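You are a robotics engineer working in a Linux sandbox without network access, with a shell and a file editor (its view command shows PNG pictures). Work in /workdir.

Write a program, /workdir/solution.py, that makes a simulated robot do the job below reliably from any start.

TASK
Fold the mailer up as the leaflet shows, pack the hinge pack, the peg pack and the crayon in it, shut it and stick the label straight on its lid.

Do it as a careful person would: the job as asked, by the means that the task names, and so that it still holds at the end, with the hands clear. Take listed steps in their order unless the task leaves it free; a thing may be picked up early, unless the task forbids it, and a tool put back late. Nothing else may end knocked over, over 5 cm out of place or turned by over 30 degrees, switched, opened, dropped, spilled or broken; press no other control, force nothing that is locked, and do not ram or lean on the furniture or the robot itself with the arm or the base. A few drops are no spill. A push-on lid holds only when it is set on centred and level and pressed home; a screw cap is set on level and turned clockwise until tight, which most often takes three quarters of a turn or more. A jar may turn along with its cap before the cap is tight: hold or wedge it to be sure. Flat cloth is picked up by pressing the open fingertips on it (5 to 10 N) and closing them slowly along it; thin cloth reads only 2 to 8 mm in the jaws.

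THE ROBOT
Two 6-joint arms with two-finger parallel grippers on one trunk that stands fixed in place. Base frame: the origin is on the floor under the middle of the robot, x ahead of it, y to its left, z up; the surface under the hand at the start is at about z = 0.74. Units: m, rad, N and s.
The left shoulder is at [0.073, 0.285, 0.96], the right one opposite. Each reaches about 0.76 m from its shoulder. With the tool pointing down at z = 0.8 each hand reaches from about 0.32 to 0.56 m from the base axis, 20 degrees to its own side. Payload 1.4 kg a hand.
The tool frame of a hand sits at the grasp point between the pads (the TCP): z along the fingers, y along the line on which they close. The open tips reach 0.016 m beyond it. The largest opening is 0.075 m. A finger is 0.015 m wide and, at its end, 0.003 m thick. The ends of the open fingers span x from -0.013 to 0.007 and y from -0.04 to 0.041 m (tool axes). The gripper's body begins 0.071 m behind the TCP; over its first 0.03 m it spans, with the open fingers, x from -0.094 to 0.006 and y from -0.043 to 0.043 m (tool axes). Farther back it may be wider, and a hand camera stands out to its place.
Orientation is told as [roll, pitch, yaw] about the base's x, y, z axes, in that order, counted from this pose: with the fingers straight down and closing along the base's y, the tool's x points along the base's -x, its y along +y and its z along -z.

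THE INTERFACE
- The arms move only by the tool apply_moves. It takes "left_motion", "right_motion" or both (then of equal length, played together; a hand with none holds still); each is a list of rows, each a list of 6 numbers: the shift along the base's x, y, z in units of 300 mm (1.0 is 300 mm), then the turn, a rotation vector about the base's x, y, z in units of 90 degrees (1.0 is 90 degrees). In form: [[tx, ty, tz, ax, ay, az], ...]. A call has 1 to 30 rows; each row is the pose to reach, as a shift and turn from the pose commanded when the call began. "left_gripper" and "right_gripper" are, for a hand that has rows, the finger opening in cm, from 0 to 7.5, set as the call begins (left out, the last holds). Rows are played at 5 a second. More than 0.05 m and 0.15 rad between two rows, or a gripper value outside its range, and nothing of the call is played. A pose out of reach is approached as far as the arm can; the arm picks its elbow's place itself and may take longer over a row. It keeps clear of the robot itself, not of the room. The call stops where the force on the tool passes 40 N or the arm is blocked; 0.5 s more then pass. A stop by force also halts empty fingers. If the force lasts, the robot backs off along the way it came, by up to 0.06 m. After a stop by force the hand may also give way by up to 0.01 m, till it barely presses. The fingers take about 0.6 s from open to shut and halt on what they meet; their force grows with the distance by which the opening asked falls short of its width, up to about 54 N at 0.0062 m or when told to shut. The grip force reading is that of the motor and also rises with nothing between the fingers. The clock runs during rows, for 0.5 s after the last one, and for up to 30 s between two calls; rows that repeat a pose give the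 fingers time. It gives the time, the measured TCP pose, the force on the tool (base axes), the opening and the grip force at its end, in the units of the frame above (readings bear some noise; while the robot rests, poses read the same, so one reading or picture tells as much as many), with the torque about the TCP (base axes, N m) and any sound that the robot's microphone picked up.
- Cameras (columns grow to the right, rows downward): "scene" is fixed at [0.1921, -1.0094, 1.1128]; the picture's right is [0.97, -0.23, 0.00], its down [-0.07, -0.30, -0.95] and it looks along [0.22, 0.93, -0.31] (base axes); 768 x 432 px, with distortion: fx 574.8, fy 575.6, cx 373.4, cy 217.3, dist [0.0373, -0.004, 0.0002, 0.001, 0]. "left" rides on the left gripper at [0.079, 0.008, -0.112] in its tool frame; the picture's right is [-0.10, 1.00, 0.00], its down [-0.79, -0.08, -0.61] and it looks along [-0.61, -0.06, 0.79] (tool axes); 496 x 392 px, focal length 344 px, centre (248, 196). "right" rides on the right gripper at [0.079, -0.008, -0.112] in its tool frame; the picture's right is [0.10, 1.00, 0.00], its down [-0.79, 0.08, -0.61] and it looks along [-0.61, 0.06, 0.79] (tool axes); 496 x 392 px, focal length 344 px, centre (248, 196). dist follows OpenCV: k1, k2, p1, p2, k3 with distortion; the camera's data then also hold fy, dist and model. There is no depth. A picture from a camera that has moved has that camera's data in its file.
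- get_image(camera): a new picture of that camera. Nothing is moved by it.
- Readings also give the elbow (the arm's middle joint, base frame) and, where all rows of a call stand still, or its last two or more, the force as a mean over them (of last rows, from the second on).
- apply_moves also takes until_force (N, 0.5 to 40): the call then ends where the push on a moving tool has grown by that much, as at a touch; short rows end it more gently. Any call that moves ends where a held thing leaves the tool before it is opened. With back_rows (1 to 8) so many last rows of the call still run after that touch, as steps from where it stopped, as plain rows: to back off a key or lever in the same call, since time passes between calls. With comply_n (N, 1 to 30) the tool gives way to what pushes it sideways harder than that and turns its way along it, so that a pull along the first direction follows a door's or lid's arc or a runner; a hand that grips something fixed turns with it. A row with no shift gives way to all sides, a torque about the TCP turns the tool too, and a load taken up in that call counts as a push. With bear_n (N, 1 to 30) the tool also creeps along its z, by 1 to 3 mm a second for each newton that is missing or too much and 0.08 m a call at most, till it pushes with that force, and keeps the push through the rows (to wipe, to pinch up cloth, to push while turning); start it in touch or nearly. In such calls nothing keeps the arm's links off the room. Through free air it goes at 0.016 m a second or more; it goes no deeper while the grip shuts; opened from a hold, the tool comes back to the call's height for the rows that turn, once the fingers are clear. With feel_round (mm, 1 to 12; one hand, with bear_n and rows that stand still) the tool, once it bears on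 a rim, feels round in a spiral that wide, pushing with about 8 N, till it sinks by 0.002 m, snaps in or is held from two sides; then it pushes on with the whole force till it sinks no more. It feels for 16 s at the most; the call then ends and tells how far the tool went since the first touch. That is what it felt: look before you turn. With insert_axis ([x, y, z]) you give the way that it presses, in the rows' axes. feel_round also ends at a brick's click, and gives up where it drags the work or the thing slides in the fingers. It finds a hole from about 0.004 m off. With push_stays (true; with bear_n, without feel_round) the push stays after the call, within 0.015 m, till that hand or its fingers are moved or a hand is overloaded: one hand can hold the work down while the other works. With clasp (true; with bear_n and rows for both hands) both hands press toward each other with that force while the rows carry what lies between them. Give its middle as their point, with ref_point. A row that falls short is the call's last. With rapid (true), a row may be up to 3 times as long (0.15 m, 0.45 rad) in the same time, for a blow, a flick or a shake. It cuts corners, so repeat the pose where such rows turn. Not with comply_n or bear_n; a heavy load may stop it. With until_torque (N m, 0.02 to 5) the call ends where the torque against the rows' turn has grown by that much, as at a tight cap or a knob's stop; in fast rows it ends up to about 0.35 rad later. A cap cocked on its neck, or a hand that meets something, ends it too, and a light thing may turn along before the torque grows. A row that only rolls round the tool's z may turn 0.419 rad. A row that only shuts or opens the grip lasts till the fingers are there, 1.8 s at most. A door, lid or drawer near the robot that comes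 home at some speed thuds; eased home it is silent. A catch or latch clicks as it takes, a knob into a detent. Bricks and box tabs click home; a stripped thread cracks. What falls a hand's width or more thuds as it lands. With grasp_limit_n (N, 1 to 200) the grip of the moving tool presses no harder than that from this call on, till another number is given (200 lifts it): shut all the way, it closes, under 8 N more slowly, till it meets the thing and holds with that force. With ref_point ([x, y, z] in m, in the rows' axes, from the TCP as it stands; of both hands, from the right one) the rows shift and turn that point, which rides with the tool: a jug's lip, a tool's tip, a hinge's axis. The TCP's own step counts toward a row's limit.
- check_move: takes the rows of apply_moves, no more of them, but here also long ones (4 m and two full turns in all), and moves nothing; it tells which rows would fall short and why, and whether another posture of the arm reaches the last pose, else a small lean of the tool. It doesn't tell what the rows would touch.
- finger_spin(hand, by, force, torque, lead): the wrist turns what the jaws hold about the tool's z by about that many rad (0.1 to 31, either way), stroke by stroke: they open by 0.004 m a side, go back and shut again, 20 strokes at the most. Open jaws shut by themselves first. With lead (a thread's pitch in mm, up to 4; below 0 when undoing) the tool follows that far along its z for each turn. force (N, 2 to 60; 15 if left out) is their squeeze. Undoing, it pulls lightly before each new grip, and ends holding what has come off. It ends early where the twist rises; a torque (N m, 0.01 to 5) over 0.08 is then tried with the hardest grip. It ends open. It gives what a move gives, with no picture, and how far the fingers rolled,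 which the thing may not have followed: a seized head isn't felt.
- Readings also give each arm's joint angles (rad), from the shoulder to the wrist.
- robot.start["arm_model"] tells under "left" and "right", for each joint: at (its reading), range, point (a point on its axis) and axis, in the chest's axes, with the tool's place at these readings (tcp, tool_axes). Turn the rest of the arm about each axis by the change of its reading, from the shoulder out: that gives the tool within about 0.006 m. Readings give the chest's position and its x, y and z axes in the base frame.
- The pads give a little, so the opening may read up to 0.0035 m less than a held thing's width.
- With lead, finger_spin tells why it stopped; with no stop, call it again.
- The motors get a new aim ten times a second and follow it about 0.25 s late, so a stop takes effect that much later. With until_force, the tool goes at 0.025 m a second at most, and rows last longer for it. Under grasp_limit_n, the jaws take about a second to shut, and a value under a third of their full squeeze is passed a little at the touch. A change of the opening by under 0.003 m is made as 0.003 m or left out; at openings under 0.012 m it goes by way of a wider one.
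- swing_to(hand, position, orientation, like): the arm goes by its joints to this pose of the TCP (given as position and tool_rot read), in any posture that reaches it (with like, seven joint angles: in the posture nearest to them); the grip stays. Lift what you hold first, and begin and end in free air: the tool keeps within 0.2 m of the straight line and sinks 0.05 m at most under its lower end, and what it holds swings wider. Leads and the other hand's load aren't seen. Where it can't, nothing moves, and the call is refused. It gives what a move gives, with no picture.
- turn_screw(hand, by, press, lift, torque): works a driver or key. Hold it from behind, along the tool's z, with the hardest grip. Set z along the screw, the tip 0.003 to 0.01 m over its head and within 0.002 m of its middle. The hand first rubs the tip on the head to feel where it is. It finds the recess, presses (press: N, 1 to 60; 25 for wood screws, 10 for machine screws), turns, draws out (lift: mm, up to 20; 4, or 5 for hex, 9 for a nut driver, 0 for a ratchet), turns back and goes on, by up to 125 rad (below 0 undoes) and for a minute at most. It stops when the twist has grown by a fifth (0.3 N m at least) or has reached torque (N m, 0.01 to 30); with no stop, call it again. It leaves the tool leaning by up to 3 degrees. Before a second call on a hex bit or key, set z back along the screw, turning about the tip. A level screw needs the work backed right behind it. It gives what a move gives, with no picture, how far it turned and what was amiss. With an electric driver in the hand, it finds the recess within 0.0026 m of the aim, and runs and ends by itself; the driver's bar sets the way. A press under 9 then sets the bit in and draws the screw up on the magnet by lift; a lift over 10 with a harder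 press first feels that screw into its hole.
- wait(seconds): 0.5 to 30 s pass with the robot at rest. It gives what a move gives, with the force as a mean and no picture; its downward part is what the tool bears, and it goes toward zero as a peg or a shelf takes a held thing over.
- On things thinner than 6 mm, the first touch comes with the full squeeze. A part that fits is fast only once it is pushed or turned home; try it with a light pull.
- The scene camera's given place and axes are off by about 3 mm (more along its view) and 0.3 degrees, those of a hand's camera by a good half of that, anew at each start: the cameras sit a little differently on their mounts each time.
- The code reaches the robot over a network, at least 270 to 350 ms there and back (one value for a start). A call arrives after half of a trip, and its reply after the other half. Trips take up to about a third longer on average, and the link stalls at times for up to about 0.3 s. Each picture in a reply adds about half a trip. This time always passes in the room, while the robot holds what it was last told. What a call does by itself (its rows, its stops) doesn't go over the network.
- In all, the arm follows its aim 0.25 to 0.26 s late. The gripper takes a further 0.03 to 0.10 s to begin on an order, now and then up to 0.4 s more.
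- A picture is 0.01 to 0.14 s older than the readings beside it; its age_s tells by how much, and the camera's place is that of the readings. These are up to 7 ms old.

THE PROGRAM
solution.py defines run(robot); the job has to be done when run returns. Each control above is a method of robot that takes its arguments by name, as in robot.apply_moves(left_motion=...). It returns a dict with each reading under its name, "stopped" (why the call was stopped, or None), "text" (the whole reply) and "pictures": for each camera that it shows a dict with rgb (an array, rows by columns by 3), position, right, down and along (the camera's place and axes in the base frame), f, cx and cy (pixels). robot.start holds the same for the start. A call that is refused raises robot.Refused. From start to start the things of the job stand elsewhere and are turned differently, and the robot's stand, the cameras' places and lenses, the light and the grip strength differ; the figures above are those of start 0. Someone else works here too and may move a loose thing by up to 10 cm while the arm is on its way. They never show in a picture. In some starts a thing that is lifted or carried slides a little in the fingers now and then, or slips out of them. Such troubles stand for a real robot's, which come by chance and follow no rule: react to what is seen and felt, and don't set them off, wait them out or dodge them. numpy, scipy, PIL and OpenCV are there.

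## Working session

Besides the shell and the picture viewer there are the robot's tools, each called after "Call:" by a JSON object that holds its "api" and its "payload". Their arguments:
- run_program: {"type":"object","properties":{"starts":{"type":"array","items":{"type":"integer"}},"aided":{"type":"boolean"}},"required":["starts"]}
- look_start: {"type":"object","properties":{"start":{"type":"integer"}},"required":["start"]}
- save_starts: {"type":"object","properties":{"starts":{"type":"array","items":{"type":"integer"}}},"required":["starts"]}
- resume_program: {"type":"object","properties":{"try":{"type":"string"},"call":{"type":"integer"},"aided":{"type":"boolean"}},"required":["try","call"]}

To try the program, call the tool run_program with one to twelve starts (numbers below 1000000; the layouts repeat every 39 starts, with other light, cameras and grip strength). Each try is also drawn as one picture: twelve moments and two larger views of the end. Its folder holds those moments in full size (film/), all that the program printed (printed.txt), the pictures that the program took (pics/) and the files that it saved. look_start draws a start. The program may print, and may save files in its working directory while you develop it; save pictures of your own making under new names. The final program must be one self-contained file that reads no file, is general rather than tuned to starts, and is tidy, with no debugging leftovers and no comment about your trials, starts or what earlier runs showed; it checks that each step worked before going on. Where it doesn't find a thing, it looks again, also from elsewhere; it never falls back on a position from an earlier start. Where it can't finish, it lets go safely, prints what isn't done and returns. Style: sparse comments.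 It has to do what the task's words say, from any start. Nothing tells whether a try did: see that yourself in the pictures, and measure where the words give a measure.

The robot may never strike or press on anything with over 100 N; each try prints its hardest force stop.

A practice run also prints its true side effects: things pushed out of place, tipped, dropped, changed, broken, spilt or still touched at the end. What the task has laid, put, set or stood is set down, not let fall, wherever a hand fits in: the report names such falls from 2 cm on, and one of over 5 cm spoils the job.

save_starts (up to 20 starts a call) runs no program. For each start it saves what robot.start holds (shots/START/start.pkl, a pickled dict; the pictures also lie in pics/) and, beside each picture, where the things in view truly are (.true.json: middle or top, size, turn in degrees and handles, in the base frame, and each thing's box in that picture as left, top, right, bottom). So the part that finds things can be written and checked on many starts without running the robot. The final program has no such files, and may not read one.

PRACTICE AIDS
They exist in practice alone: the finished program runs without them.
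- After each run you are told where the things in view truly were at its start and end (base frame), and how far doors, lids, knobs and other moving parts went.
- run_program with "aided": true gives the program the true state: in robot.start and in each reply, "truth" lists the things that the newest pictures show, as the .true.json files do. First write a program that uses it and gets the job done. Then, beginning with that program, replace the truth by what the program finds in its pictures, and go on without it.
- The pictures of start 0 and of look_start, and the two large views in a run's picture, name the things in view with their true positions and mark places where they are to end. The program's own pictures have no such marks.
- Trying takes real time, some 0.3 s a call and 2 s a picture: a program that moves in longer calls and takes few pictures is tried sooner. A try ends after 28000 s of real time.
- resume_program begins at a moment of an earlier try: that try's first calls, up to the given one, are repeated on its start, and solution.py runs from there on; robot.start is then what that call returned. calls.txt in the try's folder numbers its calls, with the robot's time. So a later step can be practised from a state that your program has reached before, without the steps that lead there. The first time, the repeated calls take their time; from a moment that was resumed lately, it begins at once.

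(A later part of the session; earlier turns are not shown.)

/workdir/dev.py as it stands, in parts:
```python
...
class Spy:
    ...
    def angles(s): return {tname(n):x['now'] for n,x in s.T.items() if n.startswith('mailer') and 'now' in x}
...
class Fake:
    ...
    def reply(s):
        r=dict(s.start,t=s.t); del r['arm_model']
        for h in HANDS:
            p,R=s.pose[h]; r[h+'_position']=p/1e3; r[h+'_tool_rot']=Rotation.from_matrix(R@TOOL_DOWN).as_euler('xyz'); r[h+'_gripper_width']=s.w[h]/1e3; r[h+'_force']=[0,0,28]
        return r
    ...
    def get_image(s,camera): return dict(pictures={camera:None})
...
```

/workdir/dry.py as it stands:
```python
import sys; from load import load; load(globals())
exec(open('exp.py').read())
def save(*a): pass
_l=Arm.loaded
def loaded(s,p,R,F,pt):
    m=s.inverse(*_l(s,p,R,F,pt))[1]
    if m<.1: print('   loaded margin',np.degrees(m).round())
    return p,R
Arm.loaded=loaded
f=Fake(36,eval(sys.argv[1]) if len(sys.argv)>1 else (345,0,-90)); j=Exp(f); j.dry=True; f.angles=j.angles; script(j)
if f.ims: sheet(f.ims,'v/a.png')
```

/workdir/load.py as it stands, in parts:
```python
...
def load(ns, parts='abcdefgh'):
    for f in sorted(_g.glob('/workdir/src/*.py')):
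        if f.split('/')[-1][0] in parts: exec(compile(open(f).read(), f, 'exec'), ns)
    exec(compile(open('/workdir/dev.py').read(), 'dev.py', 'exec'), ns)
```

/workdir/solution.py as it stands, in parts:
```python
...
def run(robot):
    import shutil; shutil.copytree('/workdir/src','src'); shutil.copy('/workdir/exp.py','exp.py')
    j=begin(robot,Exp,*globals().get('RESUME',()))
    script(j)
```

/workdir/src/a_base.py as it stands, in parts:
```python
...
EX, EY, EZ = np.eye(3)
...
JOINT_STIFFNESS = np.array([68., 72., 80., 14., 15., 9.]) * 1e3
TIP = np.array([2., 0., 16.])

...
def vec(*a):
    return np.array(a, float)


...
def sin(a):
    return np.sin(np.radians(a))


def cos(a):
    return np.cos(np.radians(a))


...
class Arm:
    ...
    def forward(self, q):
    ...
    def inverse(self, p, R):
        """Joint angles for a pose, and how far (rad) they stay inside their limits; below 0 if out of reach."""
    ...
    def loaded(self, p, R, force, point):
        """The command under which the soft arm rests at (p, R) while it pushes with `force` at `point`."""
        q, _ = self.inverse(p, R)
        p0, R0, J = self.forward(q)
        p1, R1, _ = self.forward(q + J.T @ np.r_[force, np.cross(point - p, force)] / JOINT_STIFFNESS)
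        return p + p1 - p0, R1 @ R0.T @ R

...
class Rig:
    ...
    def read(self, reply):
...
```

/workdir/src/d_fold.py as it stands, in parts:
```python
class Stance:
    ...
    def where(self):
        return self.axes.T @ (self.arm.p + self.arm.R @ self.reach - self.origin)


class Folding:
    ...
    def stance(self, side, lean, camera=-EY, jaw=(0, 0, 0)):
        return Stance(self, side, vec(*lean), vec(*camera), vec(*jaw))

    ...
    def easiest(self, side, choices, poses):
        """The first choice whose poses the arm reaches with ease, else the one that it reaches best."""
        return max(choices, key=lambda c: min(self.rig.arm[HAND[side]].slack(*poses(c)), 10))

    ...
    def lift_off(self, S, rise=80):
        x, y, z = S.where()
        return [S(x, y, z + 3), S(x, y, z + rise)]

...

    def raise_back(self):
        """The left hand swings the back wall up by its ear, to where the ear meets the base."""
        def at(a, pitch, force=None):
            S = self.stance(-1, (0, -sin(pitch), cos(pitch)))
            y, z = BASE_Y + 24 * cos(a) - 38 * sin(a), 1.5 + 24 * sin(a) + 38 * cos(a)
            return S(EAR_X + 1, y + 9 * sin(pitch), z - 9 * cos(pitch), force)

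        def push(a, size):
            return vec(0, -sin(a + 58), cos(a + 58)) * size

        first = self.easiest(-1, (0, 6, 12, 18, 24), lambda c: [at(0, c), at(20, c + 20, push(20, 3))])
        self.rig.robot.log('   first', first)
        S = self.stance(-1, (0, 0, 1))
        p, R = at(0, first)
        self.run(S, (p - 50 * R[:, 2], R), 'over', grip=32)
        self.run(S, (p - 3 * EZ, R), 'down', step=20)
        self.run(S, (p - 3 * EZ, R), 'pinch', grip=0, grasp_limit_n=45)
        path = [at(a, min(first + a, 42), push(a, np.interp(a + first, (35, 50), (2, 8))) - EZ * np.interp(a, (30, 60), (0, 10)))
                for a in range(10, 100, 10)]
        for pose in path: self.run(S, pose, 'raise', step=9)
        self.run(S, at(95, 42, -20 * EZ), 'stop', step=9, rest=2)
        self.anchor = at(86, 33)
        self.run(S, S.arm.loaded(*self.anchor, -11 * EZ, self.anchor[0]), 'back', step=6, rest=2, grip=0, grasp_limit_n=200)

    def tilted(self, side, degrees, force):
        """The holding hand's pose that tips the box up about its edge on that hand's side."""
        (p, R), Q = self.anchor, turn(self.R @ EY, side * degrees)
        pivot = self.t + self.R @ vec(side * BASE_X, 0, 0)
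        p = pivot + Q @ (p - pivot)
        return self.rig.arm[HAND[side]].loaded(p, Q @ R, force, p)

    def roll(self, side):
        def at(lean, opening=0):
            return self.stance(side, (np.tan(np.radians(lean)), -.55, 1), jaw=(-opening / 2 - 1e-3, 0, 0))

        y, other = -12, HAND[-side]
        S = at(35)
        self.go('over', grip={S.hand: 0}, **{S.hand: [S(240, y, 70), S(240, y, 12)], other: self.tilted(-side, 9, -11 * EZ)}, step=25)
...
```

```bash
cd /workdir && head -3 runs/024_start25/calls.txt; sed -n '36,40p;64,67p' runs/024_start25/calls.txt; ./lg 025
```

```text
1 2.0 s apply_moves
2 3.9 s apply_moves
3 5.8 s apply_moves
36 96.8 s get_image
37 102.1 s apply_moves
38 103.6 s apply_moves
39 105.4 s apply_moves
40 111.7 s apply_moves
64 171.2 s apply_moves
65 171.6 s get_image
66 173.6 s apply_moves
67 176.9 s apply_moves
/workdir/runs/025_start25
66 img scene M388,-6,-95 feL=-3 beR?=87 feR=-3 F=78 beL=20
68  t106 R(61,-6,161) d(30,-16,105) F(1,-0,-1) g44  M388,-6,-95 feL=-3 beR?=87 F=78 beL=20
69 over t110 R(34,-23,193) d(24,-21,113) F(0,-2,0) g0  M388,-6,-95 feL=-3 beR=19 F=78 beL=20
70 hold t113 R(120,-103,35) d(22,-18,112) F(-0,1,-0) g0  M388,-6,-95 feL=-3 beR?=19 F=78 beL=20
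   first 0
71 over t114 L(-29,19,6) d(67,-59,-74) F(5,0,26) g31  M388,-6,-95 feL=-3 beR?=19 F=78 beL=20
72 down t116 L(-21,15,14) d(75,-63,-13) F(1,3,3) g32 stopped in row 3 (left hand): the force on the tool passed its limit at 44 N (the readings stops so far: 1, the hardest at 44 N stopped in row 3 (left hand): the force
```

Call:
{"api": "resume_program", "payload": {"try": "024_start25", "call": 65, "aided": true}}

```text
start 25: the program crashed; ended at 195 s after 13 calls; force stops 0; side effects: sp box is still touched; sp box left back ear is still touched; picture: runs/026_start25/film.png
truly, at the start (base frame, m): mailer middle [0.401, -0.025, 0.741], turned -102.0 degrees; hinge pack middle [0.4, 0.317, 0.75], turned -66.0 degrees; mailer inside top [0.405, -0.026, 0.743], turned -102.0 degrees; peg pack middle [0.509, 0.283, 0.749], turned 38.0 degrees; crayon middle [0.332, -0.349, 0.749], turned -53.0 degrees; label middle [0.552, -0.335, 0.815], turned -100.0 degrees; mailer right wall top middle [0.368, -0.182, 0.741], turned to 0.0 degrees (shut 90.0, open 0.0); mailer right inner wall middle [0.361, -0.213, 0.741], turned to 0.0 degrees (shut 90.0, open 0.0); mailer left front ear middle [0.346, 0.108, 0.741], turned to -0.0 degrees (shut 90.0, open 0.0); mailer right outer wall middle [0.375, -0.15, 0.741], turned to -0.0 degrees (shut 90.0, open 0.0); mailer right back ear middle [0.456, -0.158, 0.741], turned to 0.0 degrees (shut 90.0, open 0.0); mailer right front ear middle [0.297, -0.124, 0.741], turned to -0.0 degrees (shut 90.0, open 0.0); mailer left outer wall middle [0.428, 0.099, 0.741], turned to -0.0 degrees (shut 90.0, open 0.0); mailer left wall top middle [0.435, 0.131, 0.741], turned to 0.0 degrees (shut 90.0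, open 0.0); mailer front wall middle [0.32, -0.008, 0.741], turned to 0.0 degrees (shut 90.0, open 0.0); mailer left inner wall middle [0.441, 0.162, 0.741], turned to 0.0 degrees (shut 90.0, open 0.0)
truly, at the end (base frame, m): mailer middle [0.396, -0.007, 0.744], turned -93.0 degrees; hinge pack middle [0.4, 0.317, 0.75], turned -66.0 degrees; mailer inside top [0.4, -0.007, 0.745], turned -93.0 degrees; peg pack middle [0.509, 0.283, 0.749], turned 38.0 degrees; crayon middle [0.332, -0.349, 0.749], turned -53.0 degrees; label middle [0.552, -0.335, 0.815], turned -100.0 degrees; mailer left back ear middle [0.457, 0.085, 0.782], turned to 89.5 degrees (shut 90.0, open 0.0); mailer front wall middle [0.335, -0.005, 0.769], turned to 78.4 degrees (shut 90.0, open 0.0); mailer left outer wall middle [0.402, 0.12, 0.744], turned to 0.1 degrees (shut 90.0, open 0.0); mailer left front ear middle [0.363, 0.092, 0.774], turned to 83.8 degrees (shut 90.0, open 0.0); mailer back wall middle [0.47, -0.011, 0.766], turned to 42.1 degrees (shut 90.0, open 0.0); mailer right front ear middle [0.354, -0.103, 0.774], turned to 84.4 degrees (shut 90.0, open 0.0); mailer left wall top middle [0.403, 0.152, 0.744], turned to 0.1 degrees (shut 90.0, open 0.0); mailer left lid wing middle [0.534, 0.095, 0.824], turned to 0.1 degrees (shut 90.0, open 0.0); mailer right back ear middle [0.448, -0.106, 0.782], turned to 86.7 degrees (shut 90.0, open 0.0); mailer left inner wall middle [0.404, 0.184, 0.744], turned to -0.0 degrees (shut 90.0, open 0.0)
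truly, parts that move: mailer right wall top turns from 90 (shut) to 0 (open) degrees: 0 at the start, 0 to 0.1 on the way, 0.1 at the end; mailer right inner wall turns from 90 (shut) to 0 (open) degrees: 0 at the start, 0 to 0 on the way, -0 at the end; mailer left front ear turns from 90 (shut) to 0 (open) degrees: -0 at the start, -0 to 83.9 on the way, 83.8 at the end; mailer right outer wall turns from 90 (shut) to 0 (open) degrees: -0 at the start, -0 to -0 on the way, 0 at the end; mailer right back ear turns from 90 (shut) to 0 (open) degrees: 0 at the start, 0 to 161.6 on the way, 86.7 at the end; mailer right front ear turns from 90 (shut) to 0 (open) degrees: -0 at the start, -2.8 to 151.7 on the way, 84.4 at the end; mailer left outer wall turns from 90 (shut) to 0 (open) degrees: -0 at the start, -0 to 0.1 on the way, 0.1 at the end; mailer left wall top turns from 90 (shut) to 0 (open) degrees: 0 at the start, 0 to 0.1 on the way, 0.1 at the end
every row is in reach
fell short
```

```bash
cd /workdir && ./lg 026 | sed 's/feL=84 beR=87 feR=84 F=79//'
```

```text
/workdir/runs/026_start25
66 img scene M388,-6,-95  beL=87
68  t175 R(30,6,55) d(-1,-3,-1) F(0,1,-1) g0  M388,-6,-95  beL=87
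69 over t178 R(11,-2,77) d(1,-0,-3) F(-1,1,0) g0  M388,-6,-95  beL=87
70 hold t181 R(22,-9,-7) d(-76,76,70) F(4,-1,29) g0  M388,-6,-95  beL=87
   first 0
71 over t182 L(-96,80,84) d(0,2,4) F(-1,-2,0) g32  M388,-6,-95  beL=87
72 down t184 L(-95,78,32) d(1,0,5) F(0,0,1) g32  M388,-6,-95  beL=87
73 pinch t186 L(-97,78,30) d(-1,0,3) F(-0,-1,2) g2  M388,-6,-95  beL=91
74 raise t187 L(-97,73,33) d(-0,11,-1) F(1,6,-1) g2  M388,-6,-95  beL=91 B=10
75 raise t189 L(-97,68,33) d(-0,13,0) F(1,6,-2) g2  M388,-6,-95  beL=90 B=20
76 raise t190 L(-97,62,33) d(0,14,1) F(1,6,-3) g2  M388,-6,-95  beL=90 B=30
77 raise t192 L(-97,55,31) d(10,40,23) F(0,7,-1) g2  M388,-6,-94  beL=90 B=40
78 raise t195 L(-98,61,36) d(27,98,58) F(-0,0,1) g2 stopped in row 7 (left hand): the arm was blocked; the commanded pose is now the measured  stops so far: 1 stopped in row 7 (left hand): the arm was blocked; the comman
```

```bash
cd /workdir && cp exp.py v/exp_back.py && cat > exp.py <<'E'
class Exp(Folding): pass
def script(j):
    j.R,j.t=j.rig.robot.box(); L=j.rig.robot.log
    for joint,sg in ((3,1),(3,-1),(4,1),(2,1)):
        S=j.stance(1,(0,0,1)); A=S.arm
        j.run(S,S(170,-90+170,60),grip=0)
        j.run(S,[S(170,80,10),S(170,80,3,-24*EZ)],step=20)
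        q,_=A.inverse(*A.aim); q0=A.inverse(A.p,A.R)[0]
        for k in range(3,14):
            q1=q.copy(); q1[joint]=(q0 if joint>2 else q)[joint]+sg*np.radians(k*(1.7 if joint>2 else .6))
            before=A.inverse(A.p,A.R)[0]
            ok=j.run(S,A.forward(q1)[:2],step=10)
            L('   ',joint,np.degrees(q1-before),np.degrees(q1-A.inverse(A.p,A.R)[0]),A.force,ok)
            if not ok: break
        j.run(S,j.lift_off(S,60))
E
```

```text
(no output)
```

Call:
{"api": "run_program", "payload": {"starts": [25], "aided": true}}

```text
start 25: the program ran to its end; ended at 72 s after 56 calls; force stops 2, the hardest at 40 N; side effects: none; picture: runs/027_start25/film.png
truly, at the start (base frame, m): mailer middle [0.401, -0.025, 0.741], turned -102.0 degrees; hinge pack middle [0.4, 0.317, 0.75], turned -66.0 degrees; mailer inside top [0.405, -0.026, 0.743], turned -102.0 degrees; peg pack middle [0.509, 0.283, 0.749], turned 38.0 degrees; crayon middle [0.332, -0.349, 0.749], turned -53.0 degrees; label middle [0.552, -0.335, 0.815], turned -100.0 degrees; mailer right wall top middle [0.368, -0.182, 0.741], turned to 0.0 degrees (shut 90.0, open 0.0); mailer right inner wall middle [0.361, -0.213, 0.741], turned to 0.0 degrees (shut 90.0, open 0.0); mailer left front ear middle [0.346, 0.108, 0.741], turned to -0.0 degrees (shut 90.0, open 0.0); mailer right outer wall middle [0.375, -0.15, 0.741], turned to -0.0 degrees (shut 90.0, open 0.0); mailer right back ear middle [0.456, -0.158, 0.741], turned to 0.0 degrees (shut 90.0, open 0.0); mailer right front ear middle [0.297, -0.124, 0.741], turned to -0.0 degrees (shut 90.0, open 0.0); mailer left outer wall middle [0.428, 0.099, 0.741], turned to -0.0 degrees (shut 90.0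, open 0.0); mailer left wall top middle [0.435, 0.131, 0.741], turned to 0.0 degrees (shut 90.0, open 0.0); mailer front wall middle [0.32, -0.008, 0.741], turned to 0.0 degrees (shut 90.0, open 0.0); mailer left inner wall middle [0.441, 0.162, 0.741], turned to 0.0 degrees (shut 90.0, open 0.0)
truly, at the end (base frame, m): mailer middle [0.392, -0.016, 0.742], turned -108.0 degrees; hinge pack middle [0.4, 0.317, 0.75], turned -66.0 degrees; mailer inside top [0.396, -0.017, 0.743], turned -108.0 degrees; peg pack middle [0.509, 0.283, 0.749], turned 38.0 degrees; crayon middle [0.332, -0.349, 0.749], turned -53.0 degrees; label middle [0.552, -0.335, 0.815], turned -100.0 degrees; mailer right back ear middle [0.432, -0.154, 0.742], turned to 0.0 degrees (shut 90.0, open 0.0); mailer right lid wing middle [0.515, -0.171, 0.741], turned to -0.0 degrees (shut 90.0, open 0.0); mailer right wall top middle [0.342, -0.168, 0.742], turned to 0.0 degrees (shut 90.0, open 0.0); mailer right inner wall middle [0.332, -0.198, 0.742], turned to 0.0 degrees (shut 90.0, open 0.0); mailer right outer wall middle [0.352, -0.137, 0.742], turned to 0.0 degrees (shut 90.0, open 0.0); mailer back wall middle [0.471, -0.042, 0.742], turned to -0.0 degrees (shut 90.0, open 0.0); mailer lid middle [0.548, -0.068, 0.742], turned to 0.0 degrees (shut 90.0, open 0.0); mailer right front ear middle [0.277, -0.103, 0.742], turned to 0.0 degrees (shut 90.0, open 0.0); label feeder middle [0.59, -0.342, 0.777], turned -100.0 degrees; mailer left front ear middle [0.352, 0.122, 0.742], turned to 0.0 degrees (shut 90.0, open 0.0)
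truly, parts that move: mailer right wall top turns from 90 (shut) to 0 (open) degrees: 0 at the start, 0 to 0 on the way, 0 at the end; mailer right inner wall turns from 90 (shut) to 0 (open) degrees: 0 at the start, 0 to 0 on the way, 0 at the end; mailer left front ear turns from 90 (shut) to 0 (open) degrees: -0 at the start, -0 to -0 on the way, 0 at the end; mailer right outer wall turns from 90 (shut) to 0 (open) degrees: -0 at the start, -0 to -0 on the way, 0 at the end; mailer right back ear turns from 90 (shut) to 0 (open) degrees: 0 at the start, 0 to 0 on the way, 0 at the end; mailer right front ear turns from 90 (shut) to 0 (open) degrees: -0 at the start, -0 to -0 on the way, 0 at the end; mailer left outer wall turns from 90 (shut) to 0 (open) degrees: -0 at the start, -0 to -0 on the way, 0 at the end; mailer left wall top turns from 90 (shut) to 0 (open) degrees: 0 at the start, 0 to 0 on the way, 0 at the end
```

```bash
cd /workdir && ./lg 027 | grep -E "^    |stopped" | cut -c1-170
```

```text
    3 [-0.1  6.4  3.1  5.1  1.3  0. ] [-0.   5.9  3.7  3.4  1.5  0. ] [ 4.4  1.3 19.1] True
    3 [-0.   5.9  3.7  5.1  1.5  0. ] [ 0.1  5.9  3.7  5.   1.6 -0.2] [ 7.5  1.2 17.9] True
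    3 [ 0.1  5.9  3.7  6.7  1.6 -0.2] [ 0.2  5.6  4.3  6.1  1.6 -0.3] [ 8.1  2.1 16.9] True
    3 [ 0.2  5.6  4.3  7.8  1.6 -0.3] [-0.1  5.6  4.2  7.7  1.5 -0.6] [ 7.1  2.8 16.1] True
    3 [-0.1  5.6  4.2  9.4  1.5 -0.6] [ 0.2  5.6  4.1  9.4  1.4 -0.4] [10.5  2.6 15.5] True
    3 [ 0.2  5.6  4.1 11.1  1.4 -0.4] [-0.   5.5  4.4 10.8  1.6 -0.7] [10.5  2.2 15.3] True
    3 [-0.   5.5  4.4 12.5  1.6 -0.7] [ 0.1  5.3  4.6 12.1  1.5 -0.9] [10.7  2.5 12.6] True
    3 [ 0.1  5.3  4.6 13.8  1.5 -0.9] [ 0.1  5.2  4.6 12.5  1.3 -0.9] [10.1  1.6 11.9] True
    3 [ 0.1  5.2  4.6 14.2  1.3 -0.9] [ 0.1  5.1  4.5 12.6  1.2 -0.8] [11.2  2.4 12.2] True
    3 [ 0.1  5.1  4.5 14.3  1.2 -0.8] [ 0.1  4.6  4.  10.2  1.  -0.6] [ 9.7  1.5 12.8] True
13  t17 R(209,-3,9) d(-20,45,4) F(-0,-1,0) g0 stopped in row 1 (right hand): the force on the tool passed its limit at 40 N (the reading stops so far: 1, the hardest at 4
    3 [ 0.1  4.6  4.  11.9  1.  -0.6] [ 0.4  4.   1.9  5.9  0.9 -0.3] [-0.7  0.5  0.1] False
16  t22 R(174,73,1) d(-14,22,55) F(-1,-1,-1) g0 stopped in row 6 (right hand): the force on the tool passed its limit at 40 N (the reading stops so far: 2, the hardest at
    3 [ 0.   0.   0.  -5.1  0.   0. ] [ 0.2 -0.1  0.1 -4.6  0.1  0.4] [-2.3 -1.3  2.8] True
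    3 [ 0.2 -0.1  0.1 -6.3  0.1  0.4] [ 0.1 -0.1  0.1 -6.   0.1  0.3] [-4.3 -2.6  5.5] True
    3 [ 0.1 -0.1  0.1 -7.7  0.1  0.3] [ 0.1  0.2 -0.3 -7.3  0.1  0.4] [-5.7 -2.   5.8] True
    3 [ 0.1  0.2 -0.3 -9.   0.1  0.4] [-0.   0.3 -0.5 -8.6  0.   0.4] [-5.8 -1.2  6. ] True
    3 [ -0.    0.3  -0.5 -10.3   0.    0.4] [-0.1  0.4 -0.4 -9.6  0.1  0.5] [-2.4 -0.2  5.7] True
    3 [ -0.1   0.4  -0.4 -11.3   0.1   0.5] [ -0.1   0.3  -0.3 -10.6   0.2   0.4] [-4.7 -1.   7.4] True
    3 [ -0.1   0.3  -0.3 -12.3   0.2   0.4] [ -0.    0.6  -0.8 -11.    0.2   0.5] [-6.9 -1.4  8.4] True
    3 [ -0.    0.6  -0.8 -12.7   0.2   0.5] [ -0.    0.6  -0.7 -12.4   0.3   0.5] [-5.9 -0.1  8.2] True
    3 [ -0.    0.6  -0.7 -14.1   0.3   0.5] [  0.    0.8  -0.9 -13.1   0.5   0.4] [-5.9 -2.6  8.9] True
    3 [  0.    0.8  -0.9 -14.8   0.5   0.4] [ -0.    0.7  -0.8 -13.6   0.5   0.5] [-7.7 -1.1  9.8] True
    3 [ -0.    0.7  -0.8 -15.3   0.5   0.5] [ 0.1  0.7 -0.6 -9.5  0.6  0.7] [-5.  -1.1  1.2] True
    4 [ 0.1  6.5  3.1 -4.9  5.1  0.2] [-0.1  6.   3.8 -5.7  4.1 -0.1] [-1.5  1.9 24.7] True
    4 [-0.1  6.   3.8 -5.7  5.8 -0.1] [-0.6  6.2  3.6 -5.4  4.6 -0.3] [ 0.   3.4 24.3] True
    4 [-0.6  6.2  3.6 -5.4  6.3 -0.3] [-1.   6.2  3.6 -5.5  5.2 -0.6] [-0.6  3.2 26. ] True
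    4 [-1.   6.2  3.6 -5.5  6.9 -0.6] [-1.3  6.2  3.6 -5.5  6.1 -0.7] [-0.2  5.4 25.4] True
    4 [-1.3  6.2  3.6 -5.5  7.8 -0.7] [-1.7  6.3  3.4 -5.3  6.9 -1. ] [-0.6  5.9 24.6] True
    4 [-1.7  6.3  3.4 -5.3  8.6 -1. ] [-1.9  6.4  3.3 -5.3  8.  -1. ] [-0.5  7.5 24.1] True
    4 [-1.9  6.4  3.3 -5.3  9.7 -1. ] [-2.2  6.4  3.2 -5.1  9.  -1.1] [-1.6  8.4 25.4] True
    4 [-2.2  6.4  3.2 -5.1 10.7 -1.1] [-2.3  6.3  3.5 -5.5 10.2 -1.4] [-2.4  9.2 24.2] True
    4 [-2.3  6.3  3.5 -5.5 11.9 -1.4] [-2.7  6.3  3.4 -5.3 10.9 -1.3] [-3.  10.4 24.1] True
    4 [-2.7  6.3  3.4 -5.3 12.6 -1.3] [-3.   6.4  3.2 -5.2 11.8 -1.5] [-2.7 11.5 25.3] True
    4 [-3.   6.4  3.2 -5.2 13.5 -1.5] [-3.5  6.3  3.3 -5.3 12.4 -1.9] [-3.5 11.6 24.7] True
    2 [ 0.   6.3  5.1 -5.2  1.3  0.1] [ 0.1  6.9  3.8 -4.3  1.1  0. ] [ 2.1 -0.7 27.4] True
    2 [ 0.1  6.9  4.4 -4.3  1.1  0. ] [ 0.   7.2  3.7 -3.6  1.2  0.1] [ 1.8 -1.5 27.3] True
    2 [ 0.   7.2  4.3 -3.6  1.2  0.1] [ 0.1  7.3  4.1 -3.4  1.3  0.2] [ 2.  -0.2 28.6] True
    2 [ 0.1  7.3  4.7 -3.4  1.3  0.2] [ 0.1  7.7  4.1 -2.9  1.3  0.1] [ 1.8  0.  28.7] True
    2 [ 0.1  7.7  4.7 -2.9  1.3  0.1] [ 0.   7.7  4.6 -2.9  1.2  0.1] [ 2.3  0.3 28.4] True
    2 [ 0.   7.7  5.2 -2.9  1.2  0.1] [ 0.1  7.8  4.8 -2.4  1.3  0.2] [ 2.4  0.1 29. ] True
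    2 [ 0.1  7.8  5.4 -2.4  1.3  0.2] [ 0.1  8.   4.8 -1.8  1.2  0.2] [ 3.   0.3 30.8] True
    2 [ 0.1  8.   5.4 -1.8  1.2  0.2] [ 0.2  8.   4.9 -1.3  1.4  0.3] [ 3.4 -0.3 30.9] True
    2 [ 0.2  8.   5.5 -1.3  1.4  0.3] [ 0.1  8.2  5.  -0.9  1.3  0.1] [ 2.2  0.5 28.4] True
    2 [ 0.1  8.2  5.6 -0.9  1.3  0.1] [ 0.1  8.5  5.2 -0.5  1.3  0.2] [ 3.3  0.2 31.3] True
    2 [ 0.1  8.5  5.8 -0.5  1.3  0.2] [ 0.1  8.6  5.5 -0.2  1.3  0.2] [ 2.5  1.2 31.9] True
```

```bash
cd /workdir && grep -E "stopped" runs/027*/log.txt | cut -c1-700; grep -E "^(1[0-7]|2|3|2[6-9]|30) " runs/027*/log.txt | cut -c1-120; python - <<'E'
import pickle
f=open('/workdir/runs/027_start25/rec.pkl','rb')
while True:
    try: x=pickle.load(f)
    except EOFError: break
    if x['r']['stopped']: print(x['n'],x['r']['stopped'])
E
```

```text
13  t17 R(209,-3,9) d(-20,45,4) F(-0,-1,0) g0 stopped in row 1 (right hand): the force on the tool passed its limit at 40 N (the reading stops so far: 1, the hardest at 40 N stopped in row 1 (right hand): the force on the tool passed its limit at 40 N (the readings are from after the stop); the commanded pose is now the measured one M385,-15,-113 
16  t22 R(174,73,1) d(-14,22,55) F(-1,-1,-1) g0 stopped in row 6 (right hand): the force on the tool passed its limit at 40 N (the reading stops so far: 2, the hardest at 40 N stopped in row 6 (right hand): the force on the tool passed its limit at 40 N (the readings are from after the stop); the commanded pose is now the measured one M385,-15,-113 
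2  t4 R(173,74,-1) d(-15,23,53) F(0,1,23) g0  M401,-25,-102 
3  t6 R(175,69,-0) d(-30,58,37) F(-2,4,19) g0  M401,-25,-102 
10  t13 R(179,61,0) d(-44,93,10) F(-4,10,12) g0  M401,-25,-102 
11  t14 R(182,54,2) d(-43,91,6) F(-5,10,12) g0  M401,-25,-102 
12  t15 R(192,33,4) d(-35,76,3) F(-3,9,13) g0  M394,-24,-106 
13  t17 R(209,-3,9) d(-20,45,4) F(-0,-1,0) g0 stopped in row 1 (right hand): the force on the tool passed its limit at 4
14  t19 R(210,-7,66) d(1,-4,-3) F(0,-2,-1) g0  stops so far: 1, the hardest at 40 N M385,-15,-113 
15  t20 R(172,78,61) d(2,-2,1) F(0,-1,0) g0  stops so far: 1, the hardest at 40 N M385,-15,-113 
16  t22 R(174,73,1) d(-14,22,55) F(-1,-1,-1) g0 stopped in row 6 (right hand): the force on the tool passed its limit at
17  t24 R(174,77,1) d(9,-18,3) F(2,-2,3) g0  stops so far: 2, the hardest at 40 N M385,-15,-113 
26  t34 R(162,98,-1) d(24,-60,-1) F(3,-7,10) g0  stops so far: 2, the hardest at 40 N M385,-15,-113 
27  t35 R(152,124,-0) d(17,-41,-2) F(2,-5,1) g0  stops so far: 2, the hardest at 40 N M390,-15,-110 
28  t37 R(151,123,55) d(-1,-1,-5) F(0,1,-1) g0  stops so far: 2, the hardest at 40 N M392,-16,-108 
29  t38 R(170,81,58) d(0,1,-2) F(-0,3,-0) g0  stops so far: 2, the hardest at 40 N M392,-16,-108 
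30  t40 R(174,76,-1) d(-14,25,53) F(1,-1,24) g0  stops so far: 2, the hardest at 40 N M392,-16,-108 
13 stopped in row 1 (right hand): the force on the tool passed its limit at 40 N (the readings are from after the stop); the commanded pose is now the measured one
16 stopped in row 6 (right hand): the force on the tool passed its limit at 40 N (the readings are from after the stop); the commanded pose is now the measured one
```

```bash
cd /workdir
python - <<'E'
s=open('src/d_fold.py').read()
a=s.index("    def raise_back(self):"); b=s.index("    def tilted(self")
s=s[:a]+'''    def raise_back(self):
        """The left hand swings the back wall up by its ear, stroke by stroke, and keeps hold of it."""
        def at(a, pitch, force=None):
            S = self.stance(-1, (0, -sin(pitch), cos(pitch)))
            y, z = BASE_Y + 26 * cos(a) - 38 * sin(a), 1.5 + 26 * sin(a) + 38 * cos(a)
            return S(EAR_X + 1, y + 9 * sin(pitch), z - 9 * cos(pitch), force)

        def push(a, size):
            return vec(0, -sin(a + 56), cos(a + 56)) * size

        S, wall = self.stance(-1, (0, 0, 1)), 0.
        for _ in range(4):
            first = self.easiest(-1, range(int(max(-16, wall - 45)), 30, 4),
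                                 lambda c: [at(wall, c), (at(wall, c)[0] + 35 * EZ, at(wall, c)[1])])
            self.rig.robot.log('   first', first, wall)
            p, R = at(wall, first)
            self.run(S, (p + 35 * EZ, R), 'over', grip=32, grasp_limit_n=200)
            self.run(S, (p - 3 * EZ, R), 'down', step=20)
            self.run(S, (p - 3 * EZ, R), 'pinch', grip=0)
            top = min(wall + 50 - first, 97)
            path = [at(a, first + a - wall, push(a, 3)) for a in np.linspace(wall, top, 8)[1:]]
            self.run(S, path, 'raise', step=9, rest=2 if top > 80 else 14)
            if top > 80:
                break
            rest = .6 * (top - 10)
            self.run(S, [at(a, first + a - wall) for a in np.linspace(top, rest + 4, 4)[1:]], 'ease', step=9)
            p, R = S.arm.aim
            self.run(S, [(p, R), (p, R), (p + 35 * EZ, R)], 'off', grip=32)
            wall = rest
        pitch = first + top - wall
        self.run(S, at(90, pitch, -9 * EZ), 'loosen', grip=0, grasp_limit_n=24, step=9)
        self.run(S, at(95, pitch, -15 * EZ), 'stop', step=9, rest=2)
        self.anchor = at(86, pitch - 9)
        self.run(S, S.arm.aim, 'clamp', grip=0, grasp_limit_n=200)
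        self.run(S, S.arm.loaded(*self.anchor, -11 * EZ, self.anchor[0]), 'back', step=6, rest=2)

'''+s[b:]
open('src/d_fold.py','w').write(s)
s=open('src/a_base.py').read()
s=s.replace('''        p1, R1, _ = self.forward(q + J.T @ np.r_[force, np.cross(point - p, force)] / JOINT_STIFFNESS)
''','''        bend = J.T @ np.r_[force, np.cross(point - p, force)] / JOINT_STIFFNESS
        p1, R1, _ = self.forward(q + bend * min(1, MAX_BEND / max(abs(bend).max(), 1e-9)))
''').replace("TIP = np.array","MAX_BEND = .215\nTIP = np.array")
open('src/a_base.py','w').write(s)
e=open('v/exp_back.py').read()
a=e.index("    if not hasattr(j,'dry'):"); b=e.index("    j.run(H,j.lift_off(H,60))")
e=e[:a]+"    j.angles.update({'front':79,('front ear',1):84,('front ear',-1):84,('back ear',1):87,('back ear',-1):87})\n"+e[b:]
open('exp.py','w').write(e)
E
python dry.py "(388,-6,-95)" | cut -c1-200 | head -34
```

```text
1  t2 r:13 
2 over t5 r:19 
3 hold t7 r:58 
   first 4 0.0
4 over t9 l:19 
5 down t11 l:26 
6 pinch t12 l:29 l.tip-/beL=-1 l.fin-/beL=-0 l.tip+/beL=-1 l.fin+/beL=-1
7 raise t17 l:42 l.tip-/beL=-1 l.fin-/beL=2 l.tip+/beL=-1 l.fin+/beL=1
8 ease t18 l:53 l.tip-/beL=-1 l.tip+/beL=-1 l.fin-/beL=7 l.fin+/beL=7
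9 off t20 l:68 
   first 0 21.599999999999998
10 over t21 l:18 
11 down t23 l:21 
12 pinch t24 l:25 l.tip-/beL=-1 l.fin-/beL=4 l.tip+/beL=-1 l.fin+/beL=3
13 raise t29 l:38 l.tip-/beL=-1 l.fin-/beL=8 l.tip+/beL=-1 l.fin+/beL=7
14 ease t31 l:46 l.tip-/beL=-0 l.tip+/beL=-1
15 off t32 l:53 
   first 0 36.959999999999994
16 over t34 l:21 
17 down t35 l:24 
18 pinch t36 l:28 l.tip-/beL=-1 l.fin-/beL=5 l.tip+/beL=-1 l.fin+/beL=4
19 raise t39 l:39 l.tip-/beL=0 l.tip+/beL=-1 l.fin-/feL=2 l.fin+/feL=-1
20 loosen t40 l:39 l.fin-/feL=2 l.fin+/feL=-1 l.body/feL=7
21 stop t41 l:39 l.fin-/feL=1 l.fin+/feL=-1 l.body/feL=3
22 clamp t42 l:39 l.fin-/feL=1 l.fin+/feL=-1 l.body/feL=3
23 back t44 l:43 l.fin-/feL=3 l.fin+/feL=-1
24  t45 r:58 l.tip-/beL=-1 l.fin-/feL=6 l.fin-/beL=-1 l.tip+/beL=-1 l.fin+/feL=5 l.fin+/beL=-1
25 over t49 l:42 r:28 l.tip-/beL=-1 l.fin-/feL=5 l.fin-/beL=-1 l.tip+/beL=-1 l.fin+/feL=5 l.fin+/beL=-1 r.body/T=3
26 under t51 r:26 l.tip-/beL=-1 l.fin-/feL=5 l.fin-/beL=-1 l.tip+/beL=1 l.fin+/feL=6 l.fin+/beL=3
27 lower t53 l:45 r:27 l.tip-/beL=-1 l.fin-/feL=5 l.fin-/beL=-1 l.tip+/beL=-1 l.fin+/feL=5 l.fin+/beL=-1
28 up t57 r:28 l.tip-/beL=-1 l.fin-/feL=6 l.fin-/beL=-1 l.tip+/beL=-1 l.fin+/feL=5 l.fin+/beL=-1
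29 open t59 r:43 l.tip-/beL=-1 l.fin-/feL=6 l.fin-/beL=-1 l.tip+/beL=-1 l.fin+/feL=5 l.fin+/beL=-1
30 over t61 r:43 l.tip-/beL=-1 l.fin-/feL=6 l.fin-/beL=-1 l.tip+/beL=-1 l.fin+/feL=5 l.fin+/beL=-1
31 close t63 r:44 l.tip-/beL=-1 l.fin-/feL=6 l.fin-/beL=-1 l.tip+/beL=-1 l.fin+/feL=5 l.fin+/beL=-1 r.tip-/feR=-1 r.fin-/feR=2
```

```bash
cd /workdir && python - <<'E'
s=open('src/d_fold.py').read()
a=s.index("    def raise_back(self):"); b=s.index("    def tilted(self")
s=s[:a]+'''    def raise_back(self):
        """The left hand swings the back wall up by its ear, stroke by stroke, and keeps hold of it."""
        def at(a, pitch, force=None, rise=0):
            S = self.stance(-1, (0, -sin(pitch), cos(pitch)))
            return S(EAR_X + 1, BASE_Y + 26 * cos(a) - 23 * sin(a), 26 * sin(a) + 23 * cos(a) + rise, force)

        S, wall = self.stance(-1, (0, 0, 1)), 0.
        while True:
            first = self.easiest(-1, range(int(max(-16, wall - 46)), 30, 3),
                                 lambda c: [at(wall, c), at(wall, c, rise=42)])
            self.rig.robot.log('   first', first, wall)
            top = min(wall + 50 - first, 86)
            self.run(S, at(wall, first, rise=42), 'over', grip=32, grasp_limit_n=200)
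            self.run(S, at(wall, first), 'down', step=20)
            self.run(S, at(wall, first), 'pinch', grip=0)
            path = [at(a, first + a - wall, vec(0, -2, -4 * sin(a))) for a in np.linspace(wall, top, 8)[1:]]
            self.run(S, path, 'raise', step=9, rest=2 if top == 86 else 14)
            if top == 86:
                break
            rest = .6 * (top - 10)
            self.run(S, [at(a, first + a - wall) for a in np.linspace(top, rest + 4, 4)[1:]], 'ease', step=9)
            self.run(S, [S.arm.aim] * 2 + [at(rest, first + rest - wall, rise=42)], 'off', grip=32)
            wall = rest
        self.anchor = at(top, first + top - wall)
        self.run(S, S.arm.loaded(*self.anchor, -10 * EZ, self.anchor[0]), 'press', step=9, rest=2)

'''+s[b:]
open('src/d_fold.py','w').write(s)
E
python dry.py "(388,-6,-95)" | cut -c1-200 | grep -v "beL" | head -34
```

```text
1  t2 r:13 
2 over t5 r:19 
3 hold t7 r:58 
   first 2 0.0
4 over t9 l:19 
5 down t11 l:21 
9 off t20 l:60 
   first 2 22.8
10 over t22 l:20 
11 down t23 l:23 
15 off t33 l:46 
   first 0 36.48
16 over t34 l:18 
17 down t35 l:21 
20 press t41 l:42 l.fin+/feL=7
```

Call:
{"api": "resume_program", "payload": {"try": "024_start25", "call": 65, "aided": true}}

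```text
start 25: the program ran to its end; ended at 244 s after 34 calls; force stops 0; side effects: sp box left back ear is still touched; sp box right side is still touched; sp box right inner is still touched; picture: runs/028_start25/film.png
truly, at the start (base frame, m): mailer middle [0.401, -0.025, 0.741], turned -102.0 degrees; hinge pack middle [0.4, 0.317, 0.75], turned -66.0 degrees; mailer inside top [0.405, -0.026, 0.743], turned -102.0 degrees; peg pack middle [0.509, 0.283, 0.749], turned 38.0 degrees; crayon middle [0.332, -0.349, 0.749], turned -53.0 degrees; label middle [0.552, -0.335, 0.815], turned -100.0 degrees; mailer right wall top middle [0.368, -0.182, 0.741], turned to 0.0 degrees (shut 90.0, open 0.0); mailer right inner wall middle [0.361, -0.213, 0.741], turned to 0.0 degrees (shut 90.0, open 0.0); mailer left front ear middle [0.346, 0.108, 0.741], turned to -0.0 degrees (shut 90.0, open 0.0); mailer right outer wall middle [0.375, -0.15, 0.741], turned to -0.0 degrees (shut 90.0, open 0.0); mailer right back ear middle [0.456, -0.158, 0.741], turned to 0.0 degrees (shut 90.0, open 0.0); mailer right front ear middle [0.297, -0.124, 0.741], turned to -0.0 degrees (shut 90.0, open 0.0); mailer left outer wall middle [0.428, 0.099, 0.741], turned to -0.0 degrees (shut 90.0, open 0.0); mailer left wall top middle [0.435, 0.131, 0.741], turned to 0.0 degrees (shut 90.0, open 0.0); mailer front wall middle [0.32, -0.008, 0.741], turned to 0.0 degrees (shut 90.0, open 0.0); mailer left inner wall middle [0.441, 0.162, 0.741], turned to 0.0 degrees (shut 90.0, open 0.0)
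truly, at the end (base frame, m): mailer middle [0.385, 0.003, 0.742], turned -95.0 degrees; hinge pack middle [0.4, 0.317, 0.75], turned -66.0 degrees; crayon middle [0.332, -0.349, 0.749], turned -53.0 degrees; label middle [0.552, -0.335, 0.815], turned -100.0 degrees; mailer right inner wall middle [0.377, -0.088, 0.774], turned to 119.6 degrees (shut 90.0, open 0.0); mailer right outer wall middle [0.377, -0.094, 0.771], turned to 90.3 degrees (shut 90.0, open 0.0); mailer left back ear middle [0.429, 0.094, 0.773], turned to 92.2 degrees (shut 90.0, open 0.0); mailer right wall top middle [0.377, -0.091, 0.801], turned to 60.0 degrees (shut 90.0, open 0.0); mailer right front ear middle [0.342, -0.088, 0.773], turned to 89.9 degrees (shut 90.0, open 0.0); mailer right back ear middle [0.412, -0.094, 0.773], turned to 89.8 degrees (shut 90.0, open 0.0); mailer left front ear middle [0.358, 0.104, 0.773], turned to 83.7 degrees (shut 90.0, open 0.0); mailer left outer wall middle [0.396, 0.13, 0.742], turned to 0.8 degrees (shut 90.0, open 0.0); mailer left wall top middle [0.399, 0.163, 0.742], turned to 0.1 degrees (shut 90.0, open 0.0); mailer left lid wing middle [0.468, 0.105, 0.851], turned to 0.1 degrees (shut 90.0, open 0.0); mailer back wall middle [0.444, -0.002, 0.77], turned to 80.2 degrees (shut 90.0, open 0.0); mailer front wall middle [0.326, 0.008, 0.77], turned to 79.5 degrees (shut 90.0, open 0.0)
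truly, parts that move: mailer right wall top turns from 90 (shut) to 0 (open) degrees: 0 at the start, -0.9 to 67.7 on the way, 60 at the end; mailer right inner wall turns from 90 (shut) to 0 (open) degrees: 0 at the start, -0.8 to 119.6 on the way, 119.6 at the end; mailer left front ear turns from 90 (shut) to 0 (open) degrees: -0 at the start, -0 to 83.9 on the way, 83.7 at the end; mailer right outer wall turns from 90 (shut) to 0 (open) degrees: -0 at the start, -0.8 to 92.7 on the way, 90.3 at the end; mailer right back ear turns from 90 (shut) to 0 (open) degrees: 0 at the start, 0 to 104.7 on the way, 89.8 at the end; mailer right front ear turns from 90 (shut) to 0 (open) degrees: -0 at the start, -0 to 102.4 on the way, 89.9 at the end; mailer left outer wall turns from 90 (shut) to 0 (open) degrees: -0 at the start, -0 to 8.1 on the way, 0.8 at the end; mailer left wall top turns from 90 (shut) to 0 (open) degrees: 0 at the start, 0 to 0.1 on the way, 0.1 at the end
```

```bash
cd /workdir && ./lg 028 | sed 's/feL=84 beR=87 feR=84 F=79//'
```

```text
/workdir/runs/028_start25
66 img scene M388,-6,-95  beL=87
67  t174 R(31,7,55) d(-0,-3,-1) F(0,1,-2) g0  M388,-6,-95  beL=87
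68 over t178 R(11,-2,77) d(1,-0,-3) F(-1,1,0) g0  M388,-6,-95  beL=87
69 hold t181 R(22,-10,-8) d(-77,75,70) F(5,-2,32) g0  M388,-6,-95  beL=87
   first 2 0.0
70 over t182 L(-97,80,66) d(-1,-1,1) F(-2,-4,-0) g32  M388,-6,-95  beL=87
71 down t184 L(-95,79,27) d(0,-1,4) F(-0,-4,0) g32  M388,-6,-95  beL=87
72 pinch t185 L(-97,81,27) d(-1,1,4) F(-1,-2,2) g2  M388,-6,-95  beL=91
73 raise t191 L(-97,55,29) d(7,23,17) F(-1,6,0) g2  M388,-6,-94  beL=90 B=47
74 ease t193 L(-99,67,31) d(-3,-0,-2) F(-1,-1,-2) g2  M388,-6,-94  beL=90 B=27
75 off t195 L(-98,67,70) d(-2,-3,-3) F(-1,-2,0) g32  M388,-6,-94  beL=87 B=20
   first 2 22.8
76 over t197 L(-96,68,75) d(-0,-1,2) F(-1,-4,0) g32  M388,-6,-94  beL=87 B=20
77 down t198 L(-96,69,35) d(-0,0,4) F(-0,-0,1) g32  M388,-6,-94  beL=87 B=20
78 pinch t199 L(-99,68,34) d(-3,-1,3) F(-2,-2,0) g2  M388,-6,-94  beL=91 B=20
79 raise t205 L(-98,40,26) d(8,24,20) F(1,6,-0) g2  M387,-5,-93  beL=90 B=67
80 ease t207 L(-100,56,34) d(-4,-3,0) F(-2,-2,-1) g2  M386,-5,-93  beL=91 B=37
81 off t209 L(-96,58,72) d(0,-3,-4) F(-2,-2,-0) g32  M387,-5,-93  beL=87 B=31
   first 0 36.48
82 over t211 L(-95,59,78) d(0,-2,2) F(-0,-3,-0) g32  M387,-5,-93  beL=87 B=31
83 down t212 L(-95,61,38) d(0,-0,4) F(-1,-3,-0) g32  M387,-5,-93  beL=87 B=31
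84 pinch t214 L(-99,61,38) d(-3,-0,4) F(0,1,2) g2  M387,-5,-93 feL=84 beR=87 feR=84 F=78 beL=92 B=30
85 raise t217 L(-99,33,25) d(8,26,23) F(1,6,1) g2  M386,-5,-93 feL=84 beR=87 feR=84 F=78 beL=90 B=79
86 press t219 L(-99,32,24) d(18,40,38) F(1,3,6) g2  M386,-5,-93 feL=84 beR=87 feR=84 F=78 beL=89 B=79
87 img scene M386,-5,-93 feL=84 beR=87 feR=84 F=78 beL=89 B=79
88  t222 R(19,-13,59) d(-1,-3,-3) F(0,1,-1) g0  M386,-5,-93 feL=84 beR=87 feR=84 F=78 beL=90 B=79
89 img scene M386,-5,-93 feL=84 beR=87 feR=84 F=78 beL=90 B=79
== raised at call 89, real 102s
90 over t226 L(-103,38,22) d(21,48,43) F(0,-0,9) g2 R(240,-12,12) d(-0,-0,0) F(1,0,2) g0  M387,-4,-93t8 feL=84 beR?=87 feR?=84 oL=8 F?=78 beL=89 B=80
91 under t228 R(203,-15,7) d(12,-0,-5) F(4,-0,0) g0  M388,1,-94t8 feL=84 beR?=87 feR?=84 oL=8 F?=78 beL=90 B=80
92 lower t231 L(-102,39,23) d(17,45,41) F(-1,-0,10) g2 R(177,-16,47) d(4,-4,-6) F(1,-1,-3) g0  M388,2,-94t1 tR=10 iR=9 feL=84 oR=27 beR?=87 feR=84 F?=78 beL=92 B=80
93 up t235 R(77,-17,97) d(9,-1,-3) F(1,-1,0) g0  M386,3,-95t1 tR=12 iR=10 feL=84 oR=91 beR?=87 feR=95 F?=78 beL=93 B?=80
94 open t237 R(83,-17,79) d(-6,6,9) F(1,-1,2) g58  M382,7,-98 tR=34 iR=13 feL=84 oR=93 beR=105 feR=102 F?=78 beL=95 B?=80
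95 over t239 R(85,-17,36) d(-13,12,12) F(0,-1,3) g58  M382,7,-98 tR=68 iR=54 feL=84 oR=90 beR=93 feR=95 F?=78 beL=95 B?=80
96 close t241 R(78,-16,27) d(-12,9,10) F(-0,-2,3) g42  M382,7,-97 tR=66 iR=71 feL=84 oR=88 beR=89 feR=89 F?=78 beL=94 B?=80
97 close t242 R(82,-13,22) d(-15,11,12) F(-0,-0,3) g28  M383,6,-97 tR=63 iR=90 feL=84 oR=88 beR=89 feR=89 F?=78 beL=94 B?=80
98 close t243 R(92,-8,19) d(-12,16,13) F(0,1,3) g9  M385,3,-95 tR=61 iR=118 feL=84 oR=90 beR=90 feR=90 F?=78 beL=92 B?=80
99 img scene M385,3,-95 tR=60 iR?=118 feL=84 oR=90 beR=90 feR=90 F?=78 beL=92 B=80
== right at call 99, real 163s
```

```bash
cd /workdir && ls runs/028_start25/film runs/028_start25/pics | tr '\n' ' '; python - <<'E'
import cv2
im=cv2.imread('/workdir/runs/028_start25/film.png'); print(im.shape)
cv2.imwrite('/workdir/v/a.png',im[600:])
E
```

```text
runs/028_start25/film: 00_171s.png 01_172s.png 02_172s.png 03_182s.png 04_193s.png 05_205s.png 06_217s.png 07_220s.png 08_222s.png 09_235s.png 10_244s.png 11_244s.png  runs/028_start25/pics: 094_scene.json 094_scene.png 095_scene.json 095_scene.png 120_scene.json 120_scene.png 122_scene.json 122_scene.png 133_scene.json 133_scene.png (1000, 1280, 3)
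```

View /workdir/v/a.png

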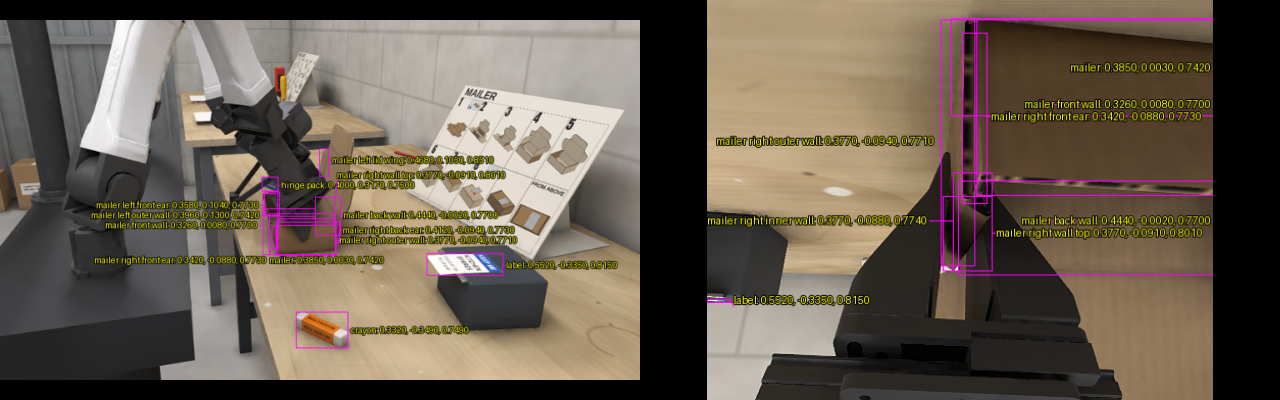

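```bash
cd /workdir && cp exp.py v/exp_back.py && python - <<'E'
import pickle
f=open('/workdir/runs/028_start25/rec.pkl','rb')
while True:
    try: x=pickle.load(f)
    except EOFError: break
print(list(x['r']))
E
cat > exp.py <<'E'
class Exp(Folding): pass
RESUME=('028_start25','right')
def script(j):
    r=j.rig.robot; r.get_image(camera='right'); r.get_image(camera='left')
    S=j.stance(1,(0,-.55,1)); x,y,z=S.where()
    for f in (8,14,20):
        j.run(S,S(x,y,z,-f*EZ),'push',step=9,rest=2)
    print(j.rig.reply['text'][:1500])
    j.run(S,S(x,y,z,-20*EZ),'light',grip=0,grasp_limit_n=14,rest=3)
    j.run(S,S(*S.where()),'relax',step=9)
    j.run(S,S.arm.aim,'open',grip=16,grasp_limit_n=200,rest=3)
    j.run(S,S.arm.aim,'open',grip=30,rest=3)
    r.get_image(camera='right')
E
```

```text
['stopped', 't', 'left_position', 'left_tool_rot', 'left_force', 'left_wrist_torque', 'left_gripper_width', 'left_grasp_force', 'left_joint angles', 'left_elbow', 'right_position', 'right_tool_rot', 'right_force', 'right_wrist_torque', 'right_gripper_width', 'right_grasp_force', 'right_joint angles', 'right_elbow', "right joints allow a turn about the tool's z of", 'chest position', 'chest axes']
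```

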